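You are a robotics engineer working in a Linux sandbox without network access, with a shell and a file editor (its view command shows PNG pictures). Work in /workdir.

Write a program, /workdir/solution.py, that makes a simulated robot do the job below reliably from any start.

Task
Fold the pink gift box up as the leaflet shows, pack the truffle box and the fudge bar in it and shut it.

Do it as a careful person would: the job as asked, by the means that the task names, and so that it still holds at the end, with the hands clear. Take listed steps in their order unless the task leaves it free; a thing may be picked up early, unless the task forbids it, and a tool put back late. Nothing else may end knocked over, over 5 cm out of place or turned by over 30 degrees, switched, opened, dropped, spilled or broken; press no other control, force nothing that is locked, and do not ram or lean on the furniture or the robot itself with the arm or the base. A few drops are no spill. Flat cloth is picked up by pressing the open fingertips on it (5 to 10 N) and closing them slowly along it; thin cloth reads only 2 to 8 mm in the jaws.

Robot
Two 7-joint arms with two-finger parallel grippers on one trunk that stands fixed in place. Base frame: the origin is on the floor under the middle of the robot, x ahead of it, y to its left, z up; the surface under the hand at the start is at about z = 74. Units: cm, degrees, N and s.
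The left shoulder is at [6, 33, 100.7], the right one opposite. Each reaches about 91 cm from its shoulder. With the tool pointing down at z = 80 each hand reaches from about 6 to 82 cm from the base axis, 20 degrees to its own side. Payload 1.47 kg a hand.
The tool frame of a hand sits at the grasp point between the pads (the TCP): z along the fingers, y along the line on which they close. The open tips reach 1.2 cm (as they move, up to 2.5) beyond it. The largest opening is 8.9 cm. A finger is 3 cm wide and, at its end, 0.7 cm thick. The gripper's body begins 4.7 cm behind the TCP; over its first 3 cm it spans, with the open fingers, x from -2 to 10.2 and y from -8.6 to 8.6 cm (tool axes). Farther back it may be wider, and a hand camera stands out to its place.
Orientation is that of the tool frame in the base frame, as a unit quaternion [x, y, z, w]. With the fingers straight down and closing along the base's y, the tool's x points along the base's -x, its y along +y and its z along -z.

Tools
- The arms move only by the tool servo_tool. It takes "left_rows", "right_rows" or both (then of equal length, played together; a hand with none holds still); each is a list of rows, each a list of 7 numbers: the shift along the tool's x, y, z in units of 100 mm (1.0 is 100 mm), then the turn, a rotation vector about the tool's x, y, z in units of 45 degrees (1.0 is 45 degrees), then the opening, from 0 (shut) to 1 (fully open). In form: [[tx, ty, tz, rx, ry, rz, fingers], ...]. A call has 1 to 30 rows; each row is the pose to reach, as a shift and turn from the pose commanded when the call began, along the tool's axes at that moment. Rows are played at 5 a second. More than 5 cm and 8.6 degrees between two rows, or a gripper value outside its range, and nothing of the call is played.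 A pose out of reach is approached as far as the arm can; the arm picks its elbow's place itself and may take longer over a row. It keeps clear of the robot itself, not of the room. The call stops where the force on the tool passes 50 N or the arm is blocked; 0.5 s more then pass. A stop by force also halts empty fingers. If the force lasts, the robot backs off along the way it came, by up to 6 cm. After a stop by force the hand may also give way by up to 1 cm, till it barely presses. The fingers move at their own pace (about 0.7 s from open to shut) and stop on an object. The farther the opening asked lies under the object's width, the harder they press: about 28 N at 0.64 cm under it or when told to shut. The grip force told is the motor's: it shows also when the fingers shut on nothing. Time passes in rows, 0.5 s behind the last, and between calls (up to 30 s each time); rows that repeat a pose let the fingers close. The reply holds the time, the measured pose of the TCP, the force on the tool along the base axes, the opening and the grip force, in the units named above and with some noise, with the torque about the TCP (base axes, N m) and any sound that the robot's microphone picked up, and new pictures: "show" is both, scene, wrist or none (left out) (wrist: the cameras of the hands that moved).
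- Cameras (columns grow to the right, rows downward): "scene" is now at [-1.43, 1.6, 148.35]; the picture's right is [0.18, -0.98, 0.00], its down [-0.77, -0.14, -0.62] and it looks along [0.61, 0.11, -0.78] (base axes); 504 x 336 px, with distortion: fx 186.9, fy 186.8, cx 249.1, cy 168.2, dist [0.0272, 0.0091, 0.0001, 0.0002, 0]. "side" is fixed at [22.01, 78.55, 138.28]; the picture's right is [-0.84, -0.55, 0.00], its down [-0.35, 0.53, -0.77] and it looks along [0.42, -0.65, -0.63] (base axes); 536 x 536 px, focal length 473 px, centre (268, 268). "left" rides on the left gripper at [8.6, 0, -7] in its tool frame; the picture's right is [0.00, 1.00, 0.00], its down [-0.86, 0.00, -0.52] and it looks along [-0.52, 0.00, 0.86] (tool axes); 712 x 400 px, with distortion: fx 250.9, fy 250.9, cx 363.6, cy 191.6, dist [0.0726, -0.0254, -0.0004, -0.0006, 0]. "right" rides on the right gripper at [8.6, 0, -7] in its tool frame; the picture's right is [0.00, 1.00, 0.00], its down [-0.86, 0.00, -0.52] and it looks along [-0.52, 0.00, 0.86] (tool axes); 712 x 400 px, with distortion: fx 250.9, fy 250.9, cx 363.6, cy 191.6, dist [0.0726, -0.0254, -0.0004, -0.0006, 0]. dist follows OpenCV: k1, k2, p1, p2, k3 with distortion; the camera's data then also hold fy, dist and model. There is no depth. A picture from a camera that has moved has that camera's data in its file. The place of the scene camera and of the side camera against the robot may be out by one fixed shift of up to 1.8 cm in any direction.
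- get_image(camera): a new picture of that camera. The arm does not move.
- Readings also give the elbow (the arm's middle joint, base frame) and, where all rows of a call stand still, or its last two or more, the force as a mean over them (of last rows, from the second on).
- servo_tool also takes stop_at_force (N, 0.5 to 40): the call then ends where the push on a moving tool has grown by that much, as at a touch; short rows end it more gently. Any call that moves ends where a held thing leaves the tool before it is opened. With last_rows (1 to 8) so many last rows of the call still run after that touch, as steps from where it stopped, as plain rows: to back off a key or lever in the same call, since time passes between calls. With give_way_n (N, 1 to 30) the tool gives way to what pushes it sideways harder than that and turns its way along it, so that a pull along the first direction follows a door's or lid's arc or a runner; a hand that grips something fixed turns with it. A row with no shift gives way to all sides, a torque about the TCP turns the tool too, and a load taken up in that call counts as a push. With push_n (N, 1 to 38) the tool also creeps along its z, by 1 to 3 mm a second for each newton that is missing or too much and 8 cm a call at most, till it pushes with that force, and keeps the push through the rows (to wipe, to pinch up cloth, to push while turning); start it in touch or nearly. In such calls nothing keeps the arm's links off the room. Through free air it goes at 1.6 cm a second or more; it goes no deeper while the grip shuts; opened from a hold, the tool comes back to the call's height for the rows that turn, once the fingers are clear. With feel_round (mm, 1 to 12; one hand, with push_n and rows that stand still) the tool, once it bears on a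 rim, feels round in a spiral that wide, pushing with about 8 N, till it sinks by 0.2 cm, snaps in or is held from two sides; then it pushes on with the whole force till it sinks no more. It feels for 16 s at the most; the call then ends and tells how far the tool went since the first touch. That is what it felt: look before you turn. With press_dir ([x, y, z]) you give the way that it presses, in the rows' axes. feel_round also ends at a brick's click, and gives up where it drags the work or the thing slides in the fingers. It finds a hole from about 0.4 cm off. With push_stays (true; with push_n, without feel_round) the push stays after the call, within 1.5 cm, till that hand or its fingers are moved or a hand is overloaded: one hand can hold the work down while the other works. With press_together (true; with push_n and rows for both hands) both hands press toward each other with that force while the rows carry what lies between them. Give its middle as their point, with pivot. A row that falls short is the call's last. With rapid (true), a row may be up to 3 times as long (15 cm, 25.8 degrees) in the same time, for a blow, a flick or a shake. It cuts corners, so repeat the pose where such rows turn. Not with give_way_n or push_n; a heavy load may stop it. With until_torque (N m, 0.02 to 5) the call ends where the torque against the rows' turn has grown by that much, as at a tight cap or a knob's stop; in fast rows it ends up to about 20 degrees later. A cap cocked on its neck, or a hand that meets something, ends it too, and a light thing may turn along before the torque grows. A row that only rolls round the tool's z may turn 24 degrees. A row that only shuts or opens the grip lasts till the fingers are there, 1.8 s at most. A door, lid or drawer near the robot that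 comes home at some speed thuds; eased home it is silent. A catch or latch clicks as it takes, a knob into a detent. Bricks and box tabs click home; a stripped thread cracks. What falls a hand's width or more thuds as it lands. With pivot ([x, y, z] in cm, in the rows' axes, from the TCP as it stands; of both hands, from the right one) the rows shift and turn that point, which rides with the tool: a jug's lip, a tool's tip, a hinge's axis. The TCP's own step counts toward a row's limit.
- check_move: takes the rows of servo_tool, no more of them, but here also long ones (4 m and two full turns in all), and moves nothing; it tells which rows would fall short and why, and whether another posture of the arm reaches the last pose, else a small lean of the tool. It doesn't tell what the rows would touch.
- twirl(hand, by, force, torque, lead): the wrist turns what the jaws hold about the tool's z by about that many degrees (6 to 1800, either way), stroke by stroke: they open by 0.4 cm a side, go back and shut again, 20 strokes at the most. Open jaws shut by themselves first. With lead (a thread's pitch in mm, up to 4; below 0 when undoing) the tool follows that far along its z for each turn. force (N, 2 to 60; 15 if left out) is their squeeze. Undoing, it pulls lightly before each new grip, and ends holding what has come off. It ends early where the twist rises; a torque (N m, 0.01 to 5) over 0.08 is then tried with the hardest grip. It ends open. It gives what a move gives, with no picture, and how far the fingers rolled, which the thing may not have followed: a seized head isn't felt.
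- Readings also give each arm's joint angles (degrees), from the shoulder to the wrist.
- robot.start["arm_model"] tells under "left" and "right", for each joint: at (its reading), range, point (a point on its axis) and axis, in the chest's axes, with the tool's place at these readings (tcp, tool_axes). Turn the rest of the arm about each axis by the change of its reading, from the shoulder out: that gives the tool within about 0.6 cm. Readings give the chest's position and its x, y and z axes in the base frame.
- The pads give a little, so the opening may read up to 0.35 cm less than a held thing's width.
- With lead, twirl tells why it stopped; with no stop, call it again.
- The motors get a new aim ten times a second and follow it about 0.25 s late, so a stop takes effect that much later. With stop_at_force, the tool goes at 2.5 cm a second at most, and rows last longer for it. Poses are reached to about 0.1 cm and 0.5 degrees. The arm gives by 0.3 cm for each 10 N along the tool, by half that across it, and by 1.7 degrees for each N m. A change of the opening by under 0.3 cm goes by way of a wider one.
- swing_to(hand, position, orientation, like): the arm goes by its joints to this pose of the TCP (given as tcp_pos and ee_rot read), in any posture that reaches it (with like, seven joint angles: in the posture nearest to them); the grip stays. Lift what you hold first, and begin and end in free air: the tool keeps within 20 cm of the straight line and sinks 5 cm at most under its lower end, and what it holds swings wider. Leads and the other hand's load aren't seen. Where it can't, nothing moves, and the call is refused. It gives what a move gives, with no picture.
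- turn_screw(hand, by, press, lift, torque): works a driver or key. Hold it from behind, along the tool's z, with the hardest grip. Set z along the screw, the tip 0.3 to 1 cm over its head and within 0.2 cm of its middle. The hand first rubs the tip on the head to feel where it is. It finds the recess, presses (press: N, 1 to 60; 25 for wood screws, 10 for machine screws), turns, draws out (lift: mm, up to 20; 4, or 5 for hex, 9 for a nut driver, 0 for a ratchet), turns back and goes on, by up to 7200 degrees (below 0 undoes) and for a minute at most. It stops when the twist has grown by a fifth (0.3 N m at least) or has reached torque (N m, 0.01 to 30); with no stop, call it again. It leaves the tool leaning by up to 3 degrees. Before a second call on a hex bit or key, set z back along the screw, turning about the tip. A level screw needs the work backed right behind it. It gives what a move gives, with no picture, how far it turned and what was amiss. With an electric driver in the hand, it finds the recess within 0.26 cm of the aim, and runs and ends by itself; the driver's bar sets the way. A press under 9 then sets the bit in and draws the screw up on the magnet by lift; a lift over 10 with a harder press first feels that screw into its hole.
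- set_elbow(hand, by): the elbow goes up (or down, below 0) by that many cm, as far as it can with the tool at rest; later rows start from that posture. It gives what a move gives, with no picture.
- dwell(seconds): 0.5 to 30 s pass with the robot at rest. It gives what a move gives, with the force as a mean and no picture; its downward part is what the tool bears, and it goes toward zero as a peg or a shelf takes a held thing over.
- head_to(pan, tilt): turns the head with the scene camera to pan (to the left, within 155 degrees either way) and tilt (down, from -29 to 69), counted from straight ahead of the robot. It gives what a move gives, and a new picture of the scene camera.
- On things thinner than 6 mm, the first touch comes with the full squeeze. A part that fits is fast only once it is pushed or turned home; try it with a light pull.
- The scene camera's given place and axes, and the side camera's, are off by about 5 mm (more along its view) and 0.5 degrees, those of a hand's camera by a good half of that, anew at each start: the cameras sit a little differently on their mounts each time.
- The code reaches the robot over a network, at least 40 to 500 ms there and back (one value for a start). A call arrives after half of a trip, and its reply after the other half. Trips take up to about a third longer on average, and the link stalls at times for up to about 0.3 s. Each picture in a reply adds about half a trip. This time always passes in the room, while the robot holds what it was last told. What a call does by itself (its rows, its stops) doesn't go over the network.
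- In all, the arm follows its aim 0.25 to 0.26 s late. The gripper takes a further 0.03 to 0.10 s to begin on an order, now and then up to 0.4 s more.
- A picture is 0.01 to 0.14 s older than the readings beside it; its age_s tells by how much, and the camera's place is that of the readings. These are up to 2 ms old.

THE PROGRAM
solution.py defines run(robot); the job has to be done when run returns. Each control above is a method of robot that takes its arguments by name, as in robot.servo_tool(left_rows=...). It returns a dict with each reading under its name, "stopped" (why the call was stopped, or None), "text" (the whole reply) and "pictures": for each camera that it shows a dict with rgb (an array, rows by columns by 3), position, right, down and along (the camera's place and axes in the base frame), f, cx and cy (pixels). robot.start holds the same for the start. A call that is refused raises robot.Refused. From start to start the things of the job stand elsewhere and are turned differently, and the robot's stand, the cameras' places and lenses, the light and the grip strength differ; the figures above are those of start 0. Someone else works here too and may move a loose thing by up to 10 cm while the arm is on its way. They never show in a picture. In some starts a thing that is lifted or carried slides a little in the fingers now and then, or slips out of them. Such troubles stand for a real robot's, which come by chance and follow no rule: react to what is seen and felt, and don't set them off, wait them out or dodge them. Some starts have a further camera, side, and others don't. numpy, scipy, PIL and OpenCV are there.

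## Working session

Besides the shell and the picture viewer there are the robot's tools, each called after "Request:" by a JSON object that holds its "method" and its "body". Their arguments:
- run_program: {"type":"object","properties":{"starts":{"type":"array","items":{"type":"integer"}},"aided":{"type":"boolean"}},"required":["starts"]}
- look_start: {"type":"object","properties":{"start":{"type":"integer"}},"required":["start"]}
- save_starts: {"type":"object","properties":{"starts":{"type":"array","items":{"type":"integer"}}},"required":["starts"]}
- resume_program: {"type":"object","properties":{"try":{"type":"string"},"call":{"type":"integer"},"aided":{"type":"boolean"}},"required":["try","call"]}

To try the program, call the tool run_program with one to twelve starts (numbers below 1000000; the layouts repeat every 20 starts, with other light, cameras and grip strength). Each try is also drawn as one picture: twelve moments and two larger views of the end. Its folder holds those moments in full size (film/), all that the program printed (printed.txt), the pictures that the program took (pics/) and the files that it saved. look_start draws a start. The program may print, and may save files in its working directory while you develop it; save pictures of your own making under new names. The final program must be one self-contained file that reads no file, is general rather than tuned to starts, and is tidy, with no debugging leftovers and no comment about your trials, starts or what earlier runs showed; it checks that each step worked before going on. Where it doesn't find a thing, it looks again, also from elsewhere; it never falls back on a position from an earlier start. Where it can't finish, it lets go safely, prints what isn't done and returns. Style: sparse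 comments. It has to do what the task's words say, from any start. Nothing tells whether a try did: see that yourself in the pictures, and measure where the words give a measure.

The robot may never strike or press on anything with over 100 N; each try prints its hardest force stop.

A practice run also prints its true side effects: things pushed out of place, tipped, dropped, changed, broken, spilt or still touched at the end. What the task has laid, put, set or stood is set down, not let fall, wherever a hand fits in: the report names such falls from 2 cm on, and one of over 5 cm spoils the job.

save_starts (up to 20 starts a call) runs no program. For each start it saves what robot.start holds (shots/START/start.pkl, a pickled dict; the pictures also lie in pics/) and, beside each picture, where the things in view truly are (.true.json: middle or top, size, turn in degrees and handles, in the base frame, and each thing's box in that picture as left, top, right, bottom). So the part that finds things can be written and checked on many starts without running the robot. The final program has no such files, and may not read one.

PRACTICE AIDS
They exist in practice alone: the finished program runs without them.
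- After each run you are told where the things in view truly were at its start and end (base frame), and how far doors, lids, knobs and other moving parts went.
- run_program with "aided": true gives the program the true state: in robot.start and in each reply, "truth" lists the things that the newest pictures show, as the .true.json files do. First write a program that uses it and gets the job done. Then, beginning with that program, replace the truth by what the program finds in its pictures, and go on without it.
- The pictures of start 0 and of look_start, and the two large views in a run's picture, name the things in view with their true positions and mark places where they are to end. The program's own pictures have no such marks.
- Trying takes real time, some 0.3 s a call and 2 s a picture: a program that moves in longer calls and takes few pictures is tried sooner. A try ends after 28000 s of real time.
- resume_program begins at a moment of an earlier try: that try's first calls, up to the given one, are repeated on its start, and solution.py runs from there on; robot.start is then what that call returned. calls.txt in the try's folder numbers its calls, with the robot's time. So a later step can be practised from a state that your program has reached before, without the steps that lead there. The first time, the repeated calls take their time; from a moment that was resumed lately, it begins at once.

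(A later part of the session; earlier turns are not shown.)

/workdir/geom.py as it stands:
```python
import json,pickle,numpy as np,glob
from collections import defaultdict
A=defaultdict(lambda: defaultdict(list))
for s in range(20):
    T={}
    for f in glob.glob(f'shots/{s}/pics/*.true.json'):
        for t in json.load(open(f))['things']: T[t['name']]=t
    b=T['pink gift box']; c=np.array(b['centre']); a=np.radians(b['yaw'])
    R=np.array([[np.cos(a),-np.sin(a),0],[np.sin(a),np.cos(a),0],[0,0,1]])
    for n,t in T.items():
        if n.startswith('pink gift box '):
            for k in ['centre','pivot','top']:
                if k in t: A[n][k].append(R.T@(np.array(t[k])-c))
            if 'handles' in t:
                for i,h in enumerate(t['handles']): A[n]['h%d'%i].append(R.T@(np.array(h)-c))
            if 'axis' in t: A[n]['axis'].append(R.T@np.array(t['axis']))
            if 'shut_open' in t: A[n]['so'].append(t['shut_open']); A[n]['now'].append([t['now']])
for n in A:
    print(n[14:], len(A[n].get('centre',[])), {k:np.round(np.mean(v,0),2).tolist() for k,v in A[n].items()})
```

```bash
cd /workdir/dev; ls; wc -l base.py kin.py motion.py geom.py eyes.py table.py work.py walls.py sides.py pack.py lid.py main.py; cat base.py kin.py motion.py
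```

```text
aid.py
base.py
build.sh
clear.py
eyes.py
geom.py
kin.py
lg
lid.py
main.py
mk
motion.py
old
pack.py
pic.py
sides.py
t3.py
t4.py
t5.py
t6.py
t7.py
table.py
tools.py
vt.py
walls.py
work.py
x1.py
x2.py
   63 base.py
   57 kin.py
  118 motion.py
  137 geom.py
  214 eyes.py
   89 table.py
  139 work.py
  191 walls.py
  269 sides.py
  171 pack.py
  137 lid.py
   59 main.py
 1644 total
import re
from contextlib import contextmanager, suppress
from functools import partial
from itertools import product
import numpy as np
import cv2
from scipy.spatial.transform import Rotation as Rot

HANDS = ("left", "right")
MAX_OPEN = 8.9
UP = np.array([0.0, 0.0, 1.0])


def unit(v):
    v = np.asarray(v, float)
    return v / np.linalg.norm(v)


def rot(axis, deg):
    return cv2.Rodrigues(unit(axis) * np.radians(deg))[0]


def frame(z, x=None, y=None):
    z = unit(z)
    if x is not None:
        x = unit(np.asarray(x, float) - z * np.dot(x, z))
        return np.column_stack([x, np.cross(z, x), z])
    y = unit(np.asarray(y, float) - z * np.dot(y, z))
    return np.column_stack([np.cross(y, z), y, z])


def angle_between(Ra, Rb):
    return np.degrees(np.linalg.norm(Rot.from_matrix(Ra.T @ Rb).as_rotvec()))


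class Camera:
    def __init__(self, pic):
        self.rgb = pic.get("rgb")
        self.pos = np.array(pic["position"], float)
        self.R = np.column_stack([pic["right"], pic["down"], pic["along"]]).astype(float)
        self.K = np.array([[pic["f"], 0, pic["cx"]], [0, pic.get("fy", pic["f"]), pic["cy"]], [0, 0, 1.0]])
        self.dist = np.array(pic.get("dist", np.zeros(5)), float)

    def project(self, pts):
        q = (np.asarray(pts, float) - self.pos) @ self.R
        depth = q[..., 2]
        x, y = q[..., 0] / np.maximum(depth, 1e-3), q[..., 1] / np.maximum(depth, 1e-3)
        r2 = np.minimum(x * x + y * y, 3.2)
        k1, k2, p1, p2, k3 = self.dist
        g = 1 + r2 * (k1 + r2 * (k2 + r2 * k3))
        xd = x * g + 2 * p1 * x * y + p2 * (r2 + 2 * x * x)
        yd = y * g + p1 * (r2 + 2 * y * y) + 2 * p2 * x * y
        uv = np.stack([self.K[0, 0] * xd + self.K[0, 2], self.K[1, 1] * yd + self.K[1, 2]], -1)
        return np.where(depth[..., None] > 1.0, uv, -1e4)

    def rays(self, uv):
        uv = np.asarray(uv, float).reshape(-1, 1, 2)
        n = cv2.undistortPoints(uv, self.K, self.dist).reshape(-1, 2)
        return np.column_stack([n, np.ones(len(n))]) @ self.R.T

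    def on_plane(self, uv, z):
        d = self.rays(uv)
        return self.pos + d * ((z - self.pos[2]) / d[:, 2])[:, None]


POSTURE = np.array([0, 0.3, 1.0, 0, 0.3, 0, 0])


class Chain:
    def __init__(self, start, hand):
        m = start["arm_model"][hand]
        o, C = np.array(start["chest position"], float), np.array(start["chest axes"], float).T
        self.q0 = np.radians(m["at"])
        self.lo, self.hi = np.radians(m["range"]).T
        self.points = o + np.array(m["point"]) @ C.T
        self.axes = np.array([unit(a) for a in m["axis"]]) @ C.T
        self.tcp = o + C @ np.array(m["tcp"])
        self.tool = Rot.from_matrix(C @ np.array(m["tool_axes"]).T).as_matrix()
        self.shoulder = self.points[0]

    def forward(self, q):
        turns = Rot.from_rotvec(self.axes * (q - self.q0)[:, None]).as_matrix()
        R, t = np.eye(3), np.zeros(3)
        points, axes = np.empty((7, 3)), np.empty((7, 3))
        for i in range(7):
            points[i], axes[i] = R @ self.points[i] + t, R @ self.axes[i]
            R = R @ turns[i]
            t = points[i] - R @ self.points[i]
        p = R @ self.tcp + t
        return p, R @ self.tool, np.vstack([np.cross(axes, p - points).T, axes.T]), points

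    def solve(self, pose, q, steps=40):
        q = np.array(q, float)
        mid, half = (self.lo + self.hi) / 2, (self.hi - self.lo) / 2
        scale = np.array([1, 1, 1, 20, 20, 20.0])
        for _ in range(steps):
            p, R, J, _ = self.forward(q)
            err = np.r_[pose.p - p, Rot.from_matrix(pose.R @ R.T).as_rotvec()] * scale
            J = J * scale[:, None]
            inverse = J.T @ np.linalg.inv(J @ J.T + 0.5 * np.eye(6))
            slope = POSTURE * q + 3 * ((q - mid) / half) ** 9 / half
            step = inverse @ (err * min(1.0, 12 / max(np.linalg.norm(err), 1e-9))) - 0.25 * (slope - np.linalg.pinv(J) @ (J @ slope))
            q = np.clip(q + np.clip(step, -0.4, 0.4), self.lo, self.hi)
        p, R, _, _ = self.forward(q)
        miss = np.linalg.norm(pose.p - p) + angle_between(R, pose.R) / 3
        return q, miss, float(POSTURE @ q ** 2 / 2 + 0.3 * np.sum(((q - mid) / half) ** 10))

    def posture(self, pose):
        d = pose.p - 25 * pose.R[:, 2] - self.shoulder
        first = np.arctan2(d[1], d[0]) * np.sign(self.axes[0][2])
        found = [self.solve(pose, np.r_[first, np.radians([25, 0, 110, 0, 50, roll])]) for roll in (-110, 0, 110)]
        return min(found, key=lambda f: 10 * max(f[1] - 0.1, 0) + f[2])

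    def strain(self, points, along):
        """By how much the wrist is too far out or too near the robot, with the tool at these points."""
        wrist = points - 24.7 * along
        d = wrist - self.shoulder
        far = np.hypot(d @ along, np.linalg.norm(np.cross(d, along), axis=-1) - 7.6)
        near = np.minimum(np.linalg.norm(d[:, :2], axis=1), wrist[:, 0] + 2)
        return np.maximum(0, far - 58) ** 2 / 8 + np.maximum(0, 27 - near) / 2


class Stop(Exception):
    pass


class Pose:
    def __init__(self, p, R, w):
        self.p, self.R, self.w = np.array(p, float), np.array(R, float), float(w)

    def but(self, p=None, R=None, w=None):
        return Pose(self.p if p is None else p, self.R if R is None else R, self.w if w is None else w)

    def moved(self, d):
        return self.but(p=self.p + np.asarray(d, float))

    def back(self, cm):
        return self.moved(-cm * self.R[:, 2])

    def towards(self, other, s):
        turn = Rot.from_matrix(self.R.T @ other.R).as_rotvec()
        return Pose(self.p + s * (other.p - self.p), self.R @ Rot.from_rotvec(s * turn).as_matrix(),
                    self.w + s * (other.w - self.w))


class Arms:
    def __init__(self, robot):
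        self.robot, self.last, self.clicks = robot, robot.start, 0
        self.chain = {h: Chain(robot.start, h) for h in HANDS}
        self.aim = {h: self.pose(h) for h in HANDS}

    def pose(self, h):
        r = self.last
        return Pose(r[h + "_tcp_pos"], Rot.from_quat(r[h + "_ee_rot"]).as_matrix(), r[h + "_gripper_width"])

    def width(self, h):
        return self.last[h + "_gripper_width"]

    def force(self, h):
        return np.array(self.last.get(h + "_mean force", self.last[h + "_wrist_force"]), float)

    def joints(self, h):
        return np.array(self.last[h + "_joint angles"], float)

    def resync(self, h):
        self.aim[h] = self.pose(h).but(w=self.aim[h].w)

    def rows(self, h, poses):
        a = self.aim[h]
        return [[*map(float, a.R.T @ (q.p - a.p) / 10),
                 *map(float, np.degrees(Rot.from_matrix(a.R.T @ q.R).as_rotvec()) / 45),
                 float(np.clip(q.w / MAX_OPEN, 0, 1))] for q in poses]

    def densify(self, paths, cm, deg):
        n = max(len(v) for v in paths.values())
        paths = {h: list(v) + [v[-1]] * (n - len(v)) for h, v in paths.items()}
        out = {h: [] for h in paths}
        prev = {h: self.aim[h] for h in paths}
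        for i in range(n):
            parts = max(max(np.linalg.norm(v[i].p - prev[h].p) / cm, angle_between(prev[h].R, v[i].R) / deg)
                        for h, v in paths.items())
            parts = max(1, int(np.ceil(parts - 1e-6)))
            for h, v in paths.items():
                out[h] += [prev[h].towards(v[i], (k + 1) / parts) for k in range(parts)]
                prev[h] = v[i]
        return out

    def play(self, paths, **options):
        self.last = self.robot.servo_tool(**{h + "_rows": self.rows(h, v) for h, v in paths.items()}, **options)
        self.aim.update({h: v[-1] for h, v in paths.items()})
        self.clicks += str(self.last.get("heard", "")).count("click")

    def go(self, paths, cm=4.5, deg=8.0, carrying=False, **options):
        """Follow the paths; False where the move was stopped or fell short."""
        dense = self.densify({h: [v] if isinstance(v, Pose) else v for h, v in paths.items()}, cm, deg)
        while len(next(iter(dense.values()))):
            n = min(30, len(next(iter(dense.values()))))
            while n > 1 and any(angle_between(self.aim[h].R, q.R) > 150 for h, v in dense.items() for q in v[:n]):
                n -= 1
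            self.play({h: v[:n] for h, v in dense.items()}, **options)
            stopped = self.last["stopped"] or ""
            short = [h for h in dense if h + " hand out of reach" in self.last["text"]
                     and np.linalg.norm(self.pose(h).p - self.aim[h].p) + angle_between(self.pose(h).R, self.aim[h].R) / 4 > 1.2]
            for h in dense if stopped else short:
                self.resync(h)
            row = re.search(r"row (\d+)", stopped)
            if "held thing left" in stopped and row and not carrying:
                n = int(row.group(1))
                dense = self.densify({h: v[n:] or v[-1:] for h, v in dense.items()}, cm, deg)
            elif stopped or short:
                return False
            else:
                dense = {h: v[n:] for h, v in dense.items()}
        return True

    def must(self, paths, **options):
        if not self.go(paths, **options):
            raise Stop(f"the {' or '.join(paths)} hand was held up")

    def swing(self, h, pose):
        goal = dict(hand=h, position=pose.p.tolist(), orientation=Rot.from_matrix(pose.R).as_quat().tolist())
        for wish in (dict(like=np.degrees(self.chain[h].posture(pose)[0]).tolist()), {}):
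            with suppress(self.robot.Refused):
                self.last = self.robot.swing_to(**goal, **wish)
                self.aim[h] = pose.but(w=self.aim[h].w)
                if self.last["stopped"]:
                    self.resync(h)
                break
        self.must({h: [pose] * 2})

    def travel(self, h, pose):
        """Through free air: straight where the arm's posture stays much the same, else by its joints."""
        if not self.awkward(h, pose) and self.go({h: [pose] * 2}, cm=4.8, deg=8.4) and not self.awkward(h, pose, 35):
            return
        self.swing(h, pose)

    def awkward(self, h, pose, most=110):
        return np.abs(np.degrees(self.chain[h].posture(pose)[0]) - self.joints(h)).max() > most
```

```bash
cd /workdir/dev; cat sides.py
```

```text
def astride(box, name, side, u, lean, w=0.0):
    """Fingers on both sides of an upright panel, leaning along it toward one side."""
    crease, end = box.crease(name, (u, PANELS[name][1][1])), np.array([SIGN[side], 0, 0])
    up, (cos, sin) = crease.along(box[name]), (np.cos(np.radians(lean)), np.sin(np.radians(lean)))
    return finger_at(crease.at(box[name], 3.4 if name == "front" else 9.0), frame(-up * cos - end * sin, x=up * sin - end * cos)).but(w=w)


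def ear_path(box, side, end):
    s, back = SIGN[side], end == "back"
    crease = box.crease(f"{side} {end} ear", (s * EAR_U, HALF_V + 2.7 if back else -HALF_V - 3.7))
    path = []
    for a in steps(-40 if back else -80, 140 if back else 168, 12):
        swing = np.radians(np.interp(a, [40, 130], [0, 40]) if back else 0)
        lean = np.interp(a, [40, 130], [58, 42]) if back else np.interp(a, [-50, 20], [0, 22])
        path.append(pushing(crease, a, 4.4, leaning([s * np.cos(swing), -np.sin(swing)], lean)))
    return path


def rolled(box, side, outer, inner):
    """The side wall with its outer part at one angle and its inner part pointing at another."""
    top = min((inner - outer) / 2, 90)
    return box.folded(**{side + " outer": outer, side + " top": top, side + " inner": inner - outer - top})


def one_finger(point, normal, R, w, finger):
    """Pose in which one finger of the open hand touches a plane at a point, pressing along its normal."""
    outline = (PAD_HALF, 0, 0), (PAD_HALF, PAD_THICK, 0), (1.1, 1.35, -1.0)
    corners = np.array([(-x, finger * (w / 2 + y), z) for x, y, z in outline]) @ R.T
    lead = corners @ normal
    weight = np.exp((lead - lead.max()) / 0.15)
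    contact = weight @ corners / weight.sum()
    return finger_at(np.asarray(point, float) - contact - normal * (lead.max() - contact @ normal), R, w)


def nutcracker(point, normal, R, back, back_normal, most):
    """One finger presses at a point while the other reaches to the plane behind it."""
    finger = 1 if R[:, 1] @ back_normal > 0 else -1
    w = most
    for _ in range(2):
        pose = one_finger(point, normal, R, w, finger)
        tip = pose.p + R @ [0, -finger * w / 2, reach(w)]
        w = float(np.clip(w + (tip - back) @ back_normal / max(finger * R[:, 1] @ back_normal, 0.2), 0, most))
    return one_finger(point, normal, R, w, finger)


def bend(box, side):
    return max(0.0, box[side + " top"] + box[side + " inner"])


def rise(box, side, u=SIDE_END):
    """The angle at which a point of the side flap stands, seen from the flap's foot."""
    R, t = box.placing(side + " inner")
    p = R @ flat([SIGN[side] * u, 0]) + t
    return np.degrees(np.arctan2(p[2] - CARD / 2, SIGN[side] * p[0] - HALF_U))


def flap_shapes(side):
    return [{side + " outer": outer, side + " top": 0.45 * bent, side + " inner": 0.55 * bent}
            for outer, bent in product(steps(0, 90, 7.5), (0, 15, 30, 45, 60, 80, 100, 120))]


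def lift_path(box, side, top=98):
    """From below a side flap that stands off the table, up to upright."""
    crease, length, aside = box.crease(side + " outer"), SIDE_END - HALF_U, np.array([2.0 * SIGN[side], 0, 0])
    path = [ramp(crease, a, length, 35, d, gap=0) for a, d in ((14, -1.5), (14, 1.4), (22, 1.7), (30, 2), (38, 2.2), (46, 2.3))]
    path += [pushing(crease, a, 10.6, leaning(crease.out, 35)) for a in steps(55, top + rise(box, side, 21.4) - box[side + " outer"])]
    return [path[0].moved(aside + UP)] + path


def roll_path(box, side):
    """The top and the inner wall rolled over the ears, with the other finger backing the outer wall."""
    s, wall = SIGN[side], box.crease(side + " outer")

    def turned(deg):
        return rot([0, s, 0], np.interp(deg, [180, 215], [20, 0])) @ leaning([0, -1], 35)

    def contact(deg):
        hinge = rolled(box, side, 92, deg).crease(side + " inner", (s * 17.8, -1.6)).o
        r, normal = np.interp(deg, [110, 140, 215, 240, 270], [3.7, 4.3, 4.6, 4.5, 3.5]), wall.along(deg + 90)
        return hinge + r * wall.along(deg) - normal * CARD / 2, normal

    first = 105 + min(bend(box, side), 40)
    point, normal = contact(first)
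    a, b = Pose(point, leaning(wall.out, 35), 0), Pose(point, turned(first), 0)
    turning, rolling = [touching(point, normal, a.towards(b, k).R) for k in np.linspace(0, 1, 9)], []
    for deg in np.r_[np.linspace(first, 180, 8)[1:], steps(180, 270, 7)[1:]]:
        back = wall.at(90, 3) + np.interp(deg, [140, 190], [1.5, -0.15]) * wall.out
        rolling.append(nutcracker(*contact(deg), turned(deg), back, -wall.out, np.interp(deg, [first, max(150, first + 20)], [0, 7])))
    return turning, rolling


class Grip:
    """One hand's hold on the front wall or the lid."""

    def __init__(self, hand, name, u, lean):
        self.hand, self.name, self.u, self.lean = hand, name, u, lean

    def pose(self, box, w=0.0):
        return astride(box, self.name, self.hand, self.u, self.lean, w)

    def take(self, job, **angles):
        q = job.approach(lambda box: {self.hand: self.pose(box, 4.0 if self.name == "front" else 7.0)}, 9, 2)[self.hand]
        job.move(self.hand, [q.back(7.5), q, q] + [q.but(w=0)] * 3, cm=2.5)
        if not 0.1 < job.arms.width(self.hand) < 0.8:
            raise Stop(f"the {self.hand} hand missed the card")
        self.set(job, **angles)

    def set(self, job, **angles):
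        """Bring the held panels to these angles and bear on them a little."""
        way = [job.box.folded(**{k: job.box[k] * (1 - s) + a * s for k, a in angles.items()}) for s in (0.25, 0.5, 0.75, 1, 1, 1)]
        job.move(self.hand, [self.pose(b).moved(-0.12 * UP) for b in way], cm=1.5, deg=4)
        job.box = way[-1]

    def leave(self, job):
        job.move(self.hand, [job.here(self.hand).but(w=4.5)] * 3)
        job.park(self.hand, 8, 3)


FRONT_GRIP = {hand: Grip(hand, "front", 5 * SIGN[hand], 35) for hand in HANDS}
LID_GRIP = Grip("left", "lid", -8.8, 84)
CARRY_GRIPS = [Grip(hand, "front", u, lean) for hand, u, lean in product(HANDS, (4, -4), (0, 20))]


def plan_carry(job, goal, grips):
    """The grip and the way, clear of other things, that bring the box farthest toward its goal."""
    box, table, best = job.box.folded(front=88), job.table, (np.inf,)
    rim, base, held = outline(box), flat(PANELS["base"][3]), [grip.pose(box) for grip in grips]
    for dx, dy in product((0, -5), (0, 4, 8, 12, 17)):
        way = [Box(*(box.o + s * (goal.o - box.o) + np.array([dx, dy, 0]) * np.sin(np.pi * s)), box.yaw + s * wrapped(goal.yaw - box.yaw), box.angles)
               for s in np.linspace(0, 1, 13)]
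        room, foot = table.room(np.array([b.at(rim) for b in way])), np.array([b.at(base)[:, 0].min() for b in way])
        lack = 5 * np.maximum(0, min(2.5, room[0]) - room) + 2 * np.maximum(0, min(table.edge, foot[0]) - foot)
        for grip, q in zip(grips, held):
            strain = [job.arms.chain[grip.hand].strain(b.at(q.p)[None], b.R @ q.R[:, 2])[0] for b in way]
            worst = np.maximum.accumulate(lack + strain) + 0.03 * np.hypot(dx, dy) + 0.2 * (grip.u < 0) + 0.5 * (grip.hand == "left")
            best = min(best, *((worst[n] + (12 - n) / 2, grip, way[:n + 1]) for n in (12, 9, 6, 4)), key=lambda c: c[0])
    return best[1:]


def bring(job, stage, slack=1.0):
    """Slide the box by its front wall to a good place for the next work."""
    for _ in range(3):
        goal, worse = job.table.best_place(stage, job.box)
        if worse < slack:
            return
        rest, grip = job.box["front"], plan_carry(job, goal, CARRY_GRIPS)[0]
        grip.take(job, front=88)
        way, q = plan_carry(job, goal, [grip])[1], job.here(grip.hand)
        if job.arms.go({grip.hand: [b.pose(q.moved(0.25 * UP)) for b in way] + [way[-1].pose(q)] * 2}, cm=2, deg=4):
            job.box = way[-1]
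        grip.leave(job)
        job.box = job.box.folded(front=rest)
        job.park_both()
        job.see(reach=(12, 45))


def side_scoop(side):
    crease, length = BLANK.crease(side + " outer"), TAB_END - HALF_U
    path = scoop(crease, length, 97, lift=1.3, over=0.45, gap=6.0)
    return path, path[-2:-6:-1] + [ramp(crease, a, length, 35, depth, gap=6.0) for a, depth in ((55, 1.5), (42, 1.5), (36, 1), (36, -2))]


def side_stage():
    shape = BLANK.folded(front=88, back=62)
    poses = [("left", LID_GRIP.pose(shape))]
    for side in HANDS:
        poses += [(side, q) for q in (side_scoop(side)[0][0], ear_path(shape, side, "back")[0], roll_path(shape, side)[1][-1])]
    return Stage((47, 16, -90), (-90,), shape, poses, [(0, -HALF_V - 1)])


def fold_ears(job):
    bring(job, side_stage())
    for side in ("right", "left"):
        ends = [end for end in ("back", "front") if job.box[f"{side} {end} ear"] < 60]
        if not ends:
            continue
        grip = FRONT_GRIP[OTHER[side]]
        grip.take(job, front=88)
        for end in ends:
            path = ear_path(job.box, side, end)
            job.hover(side, path[0], 8, 2)
            job.move(side, path + path[-1:] * 3, cm=2.5)
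            job.move(side, path[-2:-9 if end == "back" else -10:-1], cm=3)
            job.park(side, 7, 3)
            job.see({f"{side} {end} ear": 72 if end == "back" else 87}, cameras=[side])
        grip.leave(job)


def raise_sides(job):
    bring(job, side_stage(), 4)
    for side in HANDS:
        if job.box[side + " outer"] > 30:
            continue
        grip, (path, back) = FRONT_GRIP[OTHER[side]], side_scoop(side)
        if rise(job.box, side) > 14:
            path = lift_path(job.box, side)
            back = path[:0:-1]
        grip.take(job, front=80)
        job.hover(side, path[0], 0, 6)
        job.see(cameras=[side])
        job.move(side, [path[0].moved(UP)])
        job.move(side, path + path[-1:] * 3)
        job.move(side, back, cm=3)
        job.park(side, 3, 3)
        job.see({side + " outer": 45}, flap_shapes(side), cameras=[side])
        grip.set(job, front=91)
        grip.leave(job)
        job.box = job.box.folded(front=84)


def latched(side):
    return {side + " outer": 90, side + " top": 80, side + " inner": 99, side + " front ear": 90, side + " back ear": 90}


def pinch_side(job, side, pose):
    """Squeeze the double wall, easing off until the inner wall has slid all the way down."""
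    for w in (0, 1.3, 0, 1.3, 0, 1.6, 0):
        job.move(side, [pose.but(w=w).moved(0.2 * UP)] * 4)
        if w == 0 and job.arms.width(side) < 1.1:
            break
    job.move(side, [pose.but(w=3.5).moved(0.2 * UP)] * 3 + [pose.but(w=3.5).back(8)] * 2)


def seat_tabs(job, side, clicks):
    """Press on the wall's top until its tabs click into their slots."""
    q = finger_at([10.4 * SIGN[side], -0.8, WALL + CARD], leaning([0, -1], 35), x=-PAD_HALF)
    job.move(side, [q.moved(2 * UP)] * 3 + [q.moved(0.5 * UP)])
    for depth in (0.2, 0.45, 0.7, 0.95):
        job.move(side, [q.moved(-depth * UP)] * 4)
        if job.arms.clicks >= clicks or job.arms.force(side)[2] > 18:
            break
    job.move(side, [q, q.moved(0.5 * UP), q.moved(2 * UP)])


def roll_side(job, side):
    first = OTHER[side] + " inner" not in job.settled
    grip, clicks = LID_GRIP if first else FRONT_GRIP[OTHER[side]], job.arms.clicks
    grip.take(job, **({"back": 68} if first else {"front": 89}))
    path = lift_path(job.box, side)
    job.hover(side, path[0], 4, 2)
    job.move(side, path + path[-1:] * 2, cm=2.5)
    if first:
        grip.set(job, back=91, lid=job.box["lid"] + 2)
    turning, rolling = roll_path(job.box, side)
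    job.move(side, turning + turning[-1:] * 2, cm=2.5)
    job.box = job.box.folded(**{side + " top": job.box[side + " top"] + 6, side + " inner": job.box[side + " inner"] + 5,
                                side + " front ear": 90, side + " back ear": 90})
    job.see({side + " outer": 90})
    if job.box[side + " outer"] < 75:
        raise Stop(f"the {side} wall did not come up")
    for part in (rolling[:9], rolling[9:15], rolling[15:18], rolling[18:]):
        job.move(side, part + part[-1:] * 2, cm=2.5)
        if np.linalg.norm(job.arms.force(side)) > 28:
            raise Stop(f"the {side} inner wall jammed")
    pinch_side(job, side, rolling[-1])
    job.box = job.box.folded(**latched(side))
    job.see({}, flap_shapes(side))
    if job.box[side + " outer"] < 80:
        raise Stop(f"the {side} wall sprang open")
    if job.arms.clicks < clicks + 2:
        seat_tabs(job, side, clicks + 2)
    job.park(side, 7, 2)
    if job.arms.clicks > clicks:
        job.box = job.box.folded(**latched(side))
        job.settled.update(latched(side))
    grip.leave(job)
    job.box = job.box.folded(lid=0, back=84)
```

```bash
cd /workdir/dev; cat geom.py eyes.py table.py
```

```text
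# The blank in its own frame: u along the box, v toward the lid, z up from the table.
CARD = 0.3
HALF_U, HALF_V, WALL = 10.83, 6.65, 6.3
EAR_U, ROLL_U, SIDE_END, TAB_END = 10.49, 17.13, 23.9, 24.1
LID_V, LID_U, TUCK_V, TUCK_END = 12.96, 9.68, 25.88, 31.5
SIGN = {"left": -1, "right": 1}


def make_panels():
    """name: (parent, a point on its crease, the way it points when flat, outline)"""
    def rect(u0, u1, v0, v1):
        return [(u0, v0), (u1, v0), (u1, v1), (u0, v1)]

    def both(half):
        return half + [(-u, v) for u, v in half[::-1]]

    panels = {
        "base": (None, None, None, rect(-HALF_U, HALF_U, -HALF_V, HALF_V)),
        "front": ("base", (0, -HALF_V), (0, -1), both([(EAR_U, -HALF_V), (EAR_U, -LID_V), (1, -LID_V), (0.7, -12.25), (0.05, -11.96)])),
        "back": ("base", (0, HALF_V), (0, 1), rect(-EAR_U, EAR_U, HALF_V, LID_V)),
        "lid": ("back", (0, LID_V), (0, 1), rect(-LID_U, LID_U, LID_V, TUCK_V)),
        "tuck": ("lid", (0, TUCK_V), (0, 1), both([(9.2, TUCK_V), (9.2, 29.3), (8.9, 30.4), (8.1, 31.2), (7, TUCK_END)])),
    }
    ear = [(EAR_U, 6.85), (16.8, 6.85), (16.8, 11.1), (14.2, 12.5), (EAR_U, 12.7)]
    wing = [(LID_U, 13.05), (11, 13.4), (12.5, 14.8), (14, 17), (15, 18.7), (15, 23.2), (LID_U, 25.1)]
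    for side, s in SIGN.items():
        parts = {"outer": ("base", HALF_U, 0, rect(HALF_U, ROLL_U, -6.75, 6.75)),
                 "top": (side + " outer", ROLL_U, 0, rect(ROLL_U, 17.8, -6.35, 6.35)),
                 "inner": (side + " top", 17.8, 0, [(17.8, -6.35), (SIDE_END, -6.1), (SIDE_END, 6.1), (17.8, 6.35)]),
                 "front ear": ("front", EAR_U, -HALF_V, [(u, -v) for u, v in ear]),
                 "back ear": ("back", EAR_U, HALF_V, ear),
                 "wing": ("lid", LID_U, LID_V, wing)}
        for name, (parent, u0, v0, outline) in parts.items():
            panels[side + " " + name] = (parent, (s * u0, v0), (s, 0), [(s * u, v) for u, v in outline])
    return panels


PANELS = make_panels()


def flat(uv, z=CARD / 2):
    uv = np.asarray(uv, float)
    return np.concatenate([uv, np.full(uv.shape[:-1] + (1,), z)], -1)


class Crease:
    def __init__(self, o, out, inward):
        self.o, self.out, self.inward = o, out, inward
        self.axis = np.cross(out, inward)

    def along(self, deg):
        return self.out * np.cos(np.radians(deg)) + self.inward * np.sin(np.radians(deg))

    def at(self, deg, r):
        return self.o + r * self.along(deg)


class Box:
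    def __init__(self, x, y, z, yaw, angles=None):
        self.o, self.yaw, self.R = np.array([x, y, z], float), float(yaw), rot(UP, yaw)
        self.angles = dict(angles or {})

    def __getitem__(self, name):
        return self.angles.get(name, 0.0)

    def at(self, p):
        return self.o + np.asarray(p, float) @ self.R.T

    def local(self, p):
        return (np.asarray(p, float) - self.o) @ self.R

    def folded(self, **angles):
        return Box(*self.o, self.yaw, {**self.angles, **angles})

    def placing(self, name):
        """Rotation and shift that take the flat panel to where it is, in the box's frame."""
        parent, point, out, _ = PANELS[name]
        if parent is None:
            return np.eye(3), np.zeros(3)
        R, t = self.placing(parent)
        turn = rot(np.cross(flat(out, 0), UP), self[name])
        return R @ turn, t + R @ (flat(point) - turn @ flat(point))

    def crease(self, name, through=None):
        parent, point, out, _ = PANELS[name]
        R, t = self.placing(parent)
        return Crease(R @ flat(point if through is None else through) + t, R @ flat(out, 0), R @ UP)

    def pose(self, local):
        return Pose(self.at(local.p), self.R @ local.R, local.w)


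PAD_HALF, PAD_THICK = 1.5, 0.7


def reach(w):
    return float(np.interp(w, [0, 2, 4, 6, 7.5, 8.9], [2.55, 2.53, 2.42, 2.1, 1.75, 1.25]))


def leaning(toward, deg, roll=0.0):
    """Tool pointing down with the hand leaning toward a side, the camera on its upper side."""
    t = unit([toward[0], toward[1], 0])
    return rot(np.cross(UP, t), deg) @ frame(-UP, x=-t) @ rot(UP, roll)


def finger_at(point, R, w=0.0, x=0.0, y=0.0, up=0.0):
    """Pose that puts a point of the fingers, counted from the middle of their ends, at a place."""
    return Pose(np.asarray(point, float) - R @ [x, y, reach(w) - up], R, w)


def finger_corners(w):
    ends = [(x * PAD_HALF, y * (w / 2 + PAD_THICK), 0.0) for x in (-1, 1) for y in (-1, 1)]
    return np.array(ends + [(x * 1.1, y * (w / 2 + 1.35), -1.0) for x in (-1, 1) for y in (-1, 1)])


def touching(point, normal, R, w=0.0):
    """Pose in which the fingers touch a plane at a point, pressing along its normal."""
    corners = finger_corners(w) @ R.T
    lead = corners @ normal
    weight = np.exp((lead - lead.max()) / 0.25)
    contact = weight @ corners / weight.sum()
    return finger_at(np.asarray(point, float) - contact - normal * (lead.max() - contact @ normal), R, w)


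def pushing(crease, deg, r, R, w=0.0):
    normal = crease.along(deg + 90)
    return touching(crease.at(deg, r) - normal * CARD / 2, normal, R, w)


def wrapped(deg):
    return (deg + 180) % 360 - 180


def steps(a, b, most=8.0):
    return np.linspace(a, b, int(np.ceil(abs(b - a) / most)) + 1)


NAMES = list(PANELS)
SWEEP = {"front": (0, 100), "back": (0, 95), "ear": (-60, 100), "outer": (0, 95), "top": (0, 90), "inner": (0, 100),
         "lid": (-5, 90), "tuck": (0, 105), "wing": (0, 95)}
MAP_CORNER, MAP_STEP = np.array([-25.0, -14.0]), 0.05


def sweep(name):
    return [{name: angle} for angle in steps(*SWEEP[name.split()[-1]], 5)]


def carried_by(name):
    """The panel and all that hang on it."""
    return [name] + [n for child in NAMES if PANELS[child][0] == name for n in carried_by(child)]


def draw_blank():
    labels = np.full((930, 1000), -1, np.int16)
    for i, name in enumerate(NAMES):
        cv2.fillPoly(labels, [np.round((np.array(PANELS[name][3]) - MAP_CORNER) / MAP_STEP).astype(np.int32)], i)
    return labels


LABELS = draw_blank()
MOVES = {name: np.isin(NAMES, carried_by(name)) for name in NAMES}


def label_at(uv):
    cell = np.clip(np.round((uv - MAP_CORNER) / MAP_STEP), 0, np.array(LABELS.shape[::-1]) - 1).astype(int)
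    return LABELS[cell[..., 1], cell[..., 0]]


def sample_outlines():
    rows = []
    for i, name in enumerate(NAMES):
        shape = np.array(PANELS[name][3], float)
        for a, b in zip(shape, np.roll(shape, -1, 0)):
            n = int(round(np.linalg.norm(b - a) / 0.9))
            rows += [(i, *(a + (b - a) * (k + 0.5) / n), z, *unit(b - a), 0) for k in range(n) for z in (0, CARD)]
    rows = np.array(rows)
    return rows[:, 0].astype(int), rows[:, 1:4], rows[:, 4:]


EDGE_PANEL, EDGE_POINT, EDGE_WAY = sample_outlines()
FACE_POINT = flat([p for p in product(np.arange(-23, 24, 2.3), np.arange(-12, 31, 2.3)) if label_at(np.array(p)) >= 0])
FACE_PANEL = label_at(FACE_POINT[:, :2])


def placed(box):
    R, t = map(np.array, zip(*[box.placing(name) for name in NAMES]))
    return box.R @ R, box.at(t)


def first_hit(R, t, origin, rays):
    """How far each ray goes to the card, and whether it ends on a face rather than a cut edge."""
    o, d = np.einsum("pji,pj->pi", R, origin - t)[:, None], rays @ R
    near = np.where(o[..., 2] > CARD / 2, CARD, 0.0)
    depths = []
    for z in (near, CARD / 2, CARD - near):
        s = (z - o[..., 2]) / np.where(np.abs(d[..., 2]) > 1e-6, d[..., 2], 1e-6)
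        hit = label_at(o[..., :2] + s[..., None] * d[..., :2]) == np.arange(len(NAMES))[:, None]
        depths.append(np.where(hit & (s > 0), s, np.inf).min(0))
    depth = np.min(depths, 0)
    return depth, depths[0] < depth + 0.6


def sample(image, uv, border=0.0):
    flat_uv = np.asarray(uv, np.float32).reshape(-1, 2)
    padded = np.pad(flat_uv, ((0, 1000 - len(flat_uv) % 1000), (0, 0))).reshape(-1, 1000, 2)
    values = cv2.remap(image, padded, None, cv2.INTER_LINEAR, borderValue=border)
    return values.reshape(-1, *image.shape[2:])[:len(flat_uv)].reshape(*np.shape(uv)[:-1], *image.shape[2:])


def between(value, low, high, soft):
    return np.clip(np.minimum(value - low, high - value) / soft + 0.5, 0, 1)


class View(Camera):
    """A picture, with how pink and how wooden each pixel is."""

    def __init__(self, name, picture, mount=np.zeros(6), cast=(0.0, 0.0)):
        super().__init__(picture)
        self.name, self.told = name, (self.pos, self.R)
        self.set_mount(mount)
        self.set_cast(cast)

    def set_cast(self, cast):
        light = np.log(cv2.GaussianBlur(self.rgb.astype(np.float32), (0, 0), 0.7) + 6)
        self.red, self.blue = (light[..., k] - light[..., 1] - float(c) for k, c in zip((0, 2), cast))
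        self.bright = light[..., 1]
        self.pink = np.clip(0.5 + (self.red + self.blue - 0.11) / 0.3, 0, 1)
        self.wood = between(self.blue, -0.6, -0.22, 0.1) * between(self.red, 0.14, 0.37, 0.05) * (1 - self.pink)
        self.evidence = 1.25 * self.pink - 0.75 * self.wood - 0.25

    def set_mount(self, mount):
        pos, R = self.told
        self.pos, self.R = pos + R @ mount[:3], R @ cv2.Rodrigues(mount[3:])[0]

    def inside(self, uv, margin=3):
        return ((uv > margin) & (uv < np.array(self.rgb.shape[1::-1]) - 1 - margin)).all(-1)


def find_edges(view, R, t, span, panels=None):
    """Where the card should end in the picture, and how far from there it does (pixels along the normal)."""
    keep = np.ones(len(EDGE_PANEL), bool) if panels is None else panels[EDGE_PANEL]
    panel = EDGE_PANEL[keep]
    points = np.einsum("nij,nj->ni", R[panel], EDGE_POINT[keep]) + t[panel]
    ways = np.einsum("nij,nj->ni", R[panel], EDGE_WAY[keep])
    far = np.linalg.norm(points - view.pos, axis=1)
    rays = (points - view.pos) / far[:, None]
    across = np.cross(rays, ways)
    length = np.linalg.norm(across, axis=1)
    across /= length[:, None] + 1e-9
    uv, pixel = view.project(points), 1 / view.K[0, 0]
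    (depth_a, pink_a), (depth_b, pink_b) = [first_hit(R, t, view.pos, rays + s * 0.6 * pixel * across) for s in (-1, 1)]
    use = (pink_a != pink_b) & (np.minimum(depth_a, depth_b) > far - 1.0) & (length > 0.3) & view.inside(uv, 5)
    across *= np.where(pink_a, 1, -1)[:, None]
    panel, points, far, across, uv = panel[use], points[use], far[use], across[use], uv[use]
    step = view.project(points + (far * pixel)[:, None] * across) - uv
    offsets = np.arange(-span - 1.5, span + 1.6, 0.5)
    profile = sample(view.pink, uv[:, None] + offsets[:, None] * step[:, None], np.nan)
    drop = np.nan_to_num(profile[:, :-4] - profile[:, 4:])
    offsets = offsets[2:-2]
    best = 1 + (drop * np.exp(-0.5 * (offsets / span) ** 2))[:, 1:-1].argmax(1)
    left, peak, right = (drop[np.arange(len(best)), best + k] for k in (-1, 0, 1))
    found = offsets[best] + 0.5 * np.clip((right - left) / np.maximum(2 * (2 * peak - left - right), 1e-3), -1, 1)
    return panel, points, across / (far * pixel)[:, None], found, np.clip((peak - 0.2) / 0.4, 0, 1)


def fit(views, box, free, mounts=None, spans=(12, 9, 6, 4, 3, 2, 2)):
    """Move the box and the free creases (name: doubt in degrees) until the outlines meet the pictures.

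    With mounts, also find how the cameras sit."""
    cameras = list(mounts or ())
    doubt = np.array([3, 3, 1e-4, 5, *free.values()]
                     + [d for name in cameras for d in [0.3 if name in HANDS else 1.5] * 3 + [0.008] * 3], float)
    x = np.r_[box.o, box.yaw, [box.angles.get(name, 0.0) for name in free], [m for name in cameras for m in mounts[name]]]
    prior = np.r_[x[:4 + len(free)], np.zeros(6 * len(cameras))]
    for span in spans:
        R, t = placed(box)
        H, g = np.diag(doubt ** -2), (prior - x) / doubt ** 2
        for view in views:
            panel, points, normal, found, sure = find_edges(view, R, t, span)
            J = np.zeros((len(found), len(x)))
            J[:, :3], J[:, 3] = normal, np.radians(np.cross(points - box.o, normal)[:, 2])
            for k, name in enumerate(free):
                crease = box.crease(name)
                J[:, 4 + k] = MOVES[name][panel] * np.radians(np.cross(points - box.at(crease.o), normal) @ box.R @ crease.axis)
            if view.name in cameras:
                k = 4 + len(free) + 6 * cameras.index(view.name)
                J[:, k:k + 3], J[:, k + 3:k + 6] = -normal @ view.R, -np.cross(points - view.pos, normal) @ view.R
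            weight = sure / (1 + (found / (0.35 * span)) ** 2) / 2
            H, g = H + (J.T * weight) @ J, g + (J.T * weight) @ found
        x = x + np.linalg.solve(H, g)
        box = Box(*x[:4], {**box.angles, **dict(zip(free, x[4:]))})
        for k, name in enumerate(cameras):
            mounts[name] = x[4 + len(free) + 6 * k:][:6]
        for view in views:
            if view.name in cameras:
                view.set_mount(mounts[view.name])
    return box


def support(views, box, name="base"):
    """How many points of the outline of a panel and of those it carries are seen in place, and how many should be."""
    R, t = placed(box)
    edges = [find_edges(view, R, t, 2.5, MOVES[name]) for view in views]
    return sum((sure * (np.abs(found) < 1.8)).sum() for *_, found, sure in edges), sum(len(e[0]) for e in edges)


def search(views, box, reach_cm, reach_deg, step):
    """The place near by at which the box covers the most pink."""
    R, t = placed(box)
    points = np.einsum("nij,nj->ni", R[FACE_PANEL], FACE_POINT) + t[FACE_PANEL] - box.o
    shifts = np.arange(-reach_cm, reach_cm + 0.1, step)
    places = box.o + flat(list(product(shifts, shifts)), 0)
    turns = np.arange(-reach_deg, reach_deg + 0.1, 3 * step)
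    score = np.array([sum(sample(v.evidence, v.project(places[:, None] + points @ rot(UP, turn).T)).mean(1) for v in views) for turn in turns])
    i, j = np.unravel_index(score.argmax(), score.shape)
    return Box(*places[j], box.yaw + turns[i], box.angles)


class Judge:
    """Scores guesses about the box by the pink and the wood that they cover, and by the outlines found."""

    def __init__(self, views, box):
        self.views, self.grids = views, []
        for view in views:
            uv = np.stack(np.meshgrid(*[np.arange(3.0, n, 6) for n in view.rgb.shape[1::-1]]), -1).reshape(-1, 2)
            rays = view.rays(uv)
            near = np.linalg.norm(np.cross(rays, box.at([0, 6, 3]) - view.pos), axis=1) / np.linalg.norm(rays, axis=1) < 29
            self.grids.append((view.pos, rays[near], *(sample(image, uv[near]) for image in (view.evidence, view.pink, view.wood))))

    def covered(self, box):
        R, t = placed(box)
        hits = [np.isfinite(first_hit(R, t, origin, rays)[0]) for origin, rays, *_ in self.grids]
        return np.sum([[values[hit].sum() for values in grid[2:]] for hit, grid in zip(hits, self.grids)], 0)

    def score(self, box, name="base"):
        seen, expected = support(self.views, box, name)
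        return self.covered(box)[0] + 1.5 * seen - 0.5 * expected

    def trusts(self, box):
        _, pink, wood = self.covered(box)
        seen, expected = support(self.views, box)
        return wood < 0.04 * pink and seen > max(40, 0.25 * expected)

    def scan(self, box, guesses):
        """The best of these guesses about some creases, with a slight liking for the angles expected."""
        def worth(guess):
            return self.score(box.folded(**guess), next(iter(guess))) - 0.05 * sum(abs(a - box[name]) for name, a in guess.items())

        return box.folded(**max([{name: box[name] for name in guesses[0]}, *guesses], key=worth))


CARD_TONE = (0.34, 0.0)
GRID = np.stack(np.meshgrid(np.arange(0.0, 120), np.arange(-70.0, 110), indexing="ij"), -1)


def disc(size):
    return cv2.getStructuringElement(cv2.MORPH_ELLIPSE, (size, size))


def find_box(views, like):
    """The box, wherever the most pink lies on the table."""
    cells = flat(GRID, like.o[2])
    pink = np.sum([sample(view.evidence, view.project(cells)) for view in views], 0)
    x, y = GRID[np.unravel_index(cv2.GaussianBlur(np.maximum(pink, 0), (0, 0), 10).argmax(), pink.shape)]
    rough = search(views, Box(x, y, like.o[2], 0, like.angles), 18, 180, 3)
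    return fit(views, search(views, rough, 4, 12, 1), {})


def colour_cast(views, blank):
    """How far the card's colour in these pictures is from its own."""
    tones = np.concatenate([sample(np.dstack([v.red, v.blue, v.pink]), v.project(blank.at(FACE_POINT))) for v in views])
    tones = tones[tones[:, 2] > 0.6, :2]
    return np.median(tones, 0) - CARD_TONE if len(tones) > 30 else np.zeros(2)


def distances(free):
    free = np.uint8(free)
    return cv2.distanceTransform(free, cv2.DIST_L2, 5) - cv2.distanceTransform(1 - free, cv2.DIST_L2, 5)


def outline(box):
    R, t = placed(box)
    return box.local(np.einsum("nij,nj->ni", R[EDGE_PANEL], EDGE_POINT) + t[EDGE_PANEL])[::4]


class Stage:
    """What some of the work asks of the box's place: poses of the hands, and points that must be on the table."""

    def __init__(self, liked, turns, shape, poses, footing):
        self.liked, self.turns, self.poses, self.footing = liked, turns, poses, flat(footing)
        self.rim = outline(shape)


class Table:
    """The near edge, and how far each place is from anything that is not bare wood."""

    def __init__(self, views, blank, chains):
        self.z, self.chains = blank.o[2], chains
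        cells = flat(GRID, self.z)
        steep = [np.linalg.norm(cells - view.pos, axis=-1) < 2.2 * (view.pos[2] - self.z) for view in views]
        bare = np.max([sample(view.wood, view.project(cells)) * near for view, near in zip(views, steep)], 0) > 0.5
        under = cv2.dilate(np.uint8(label_at(blank.local(cells)[..., :2]) >= 0), disc(3))
        bare = cv2.morphologyEx(np.uint8(bare) | under, cv2.MORPH_CLOSE, disc(3))
        parts = cv2.connectedComponents(cv2.morphologyEx(bare, cv2.MORPH_OPEN, disc(9)))[1]
        self.free = parts == np.bincount(parts[under > 0]).argmax()
        self.edge = float(np.median(self.free.argmax(0)[self.free.any(0)])) + 1
        outline = cv2.convexHull(cv2.findNonZero(np.uint8(self.free)))
        self.top = cv2.fillPoly(np.zeros(self.free.shape, np.float32), [outline], 1) * (GRID[..., 0] < self.edge + 52)
        # Only the leaflet, at the back of the table, stands higher than the sweets on their slab.
        self.low, self.high = (distances(self.free | (GRID[..., 0] < self.edge + depth)) for depth in (3, 48))

    def holds(self, points):
        return sample(self.top, (points[..., :2] - GRID[0, 0])[..., ::-1])

    def room(self, points):
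        cells = (points[..., :2] - GRID[0, 0])[..., ::-1]
        return np.where(points[..., 2] < self.z + 6, sample(self.low, cells, -9.0), sample(self.high, cells, -9.0)).min(-1)

    def cost(self, stage, spots, yaw):
        def at(points):
            return spots[:, None] + np.asarray(points) @ rot(UP, yaw).T

        lack = 2 * np.maximum(0, 2.5 - self.room(at(stage.rim)))
        lack += 4 * np.maximum(0, self.edge + 2 - at(stage.footing)[..., 0].min(1))
        for hand, q in stage.poses:
            z = q.R[:, 2]
            fingers = at([q.p + 2 * z + s * (q.w / 2 + 1) * q.R[:, 1] for s in (-1, 1)])
            lack += np.maximum(0, 3.5 - self.room(fingers)) + np.maximum(0, 9 - self.room(at([q.p - 12 * z, q.p - 25 * z]))) / 2
            lack += self.chains[hand].strain(at([q.p])[:, 0], rot(UP, yaw) @ z)
        return lack + 0.05 * np.linalg.norm(spots[:, :2] - stage.liked[:2], axis=1) + 0.04 * abs(wrapped(yaw - stage.liked[2]))

    def best_place(self, stage, box):
        """The best place for the work, and how much worse the box stands now."""
        spots = flat(list(product(np.arange(34.0, 72), np.arange(0.0, 48))), self.z)
        costs = np.array([self.cost(stage, spots, yaw) for yaw in stage.turns])
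        i, j = np.unravel_index(costs.argmin(), costs.shape)
        askew = max(0, min(abs(wrapped(box.yaw - yaw)) for yaw in stage.turns) - 7)
        return Box(*spots[j], stage.turns[i], box.angles), self.cost(stage, box.o[None], box.yaw)[0] + askew - costs.min()
```

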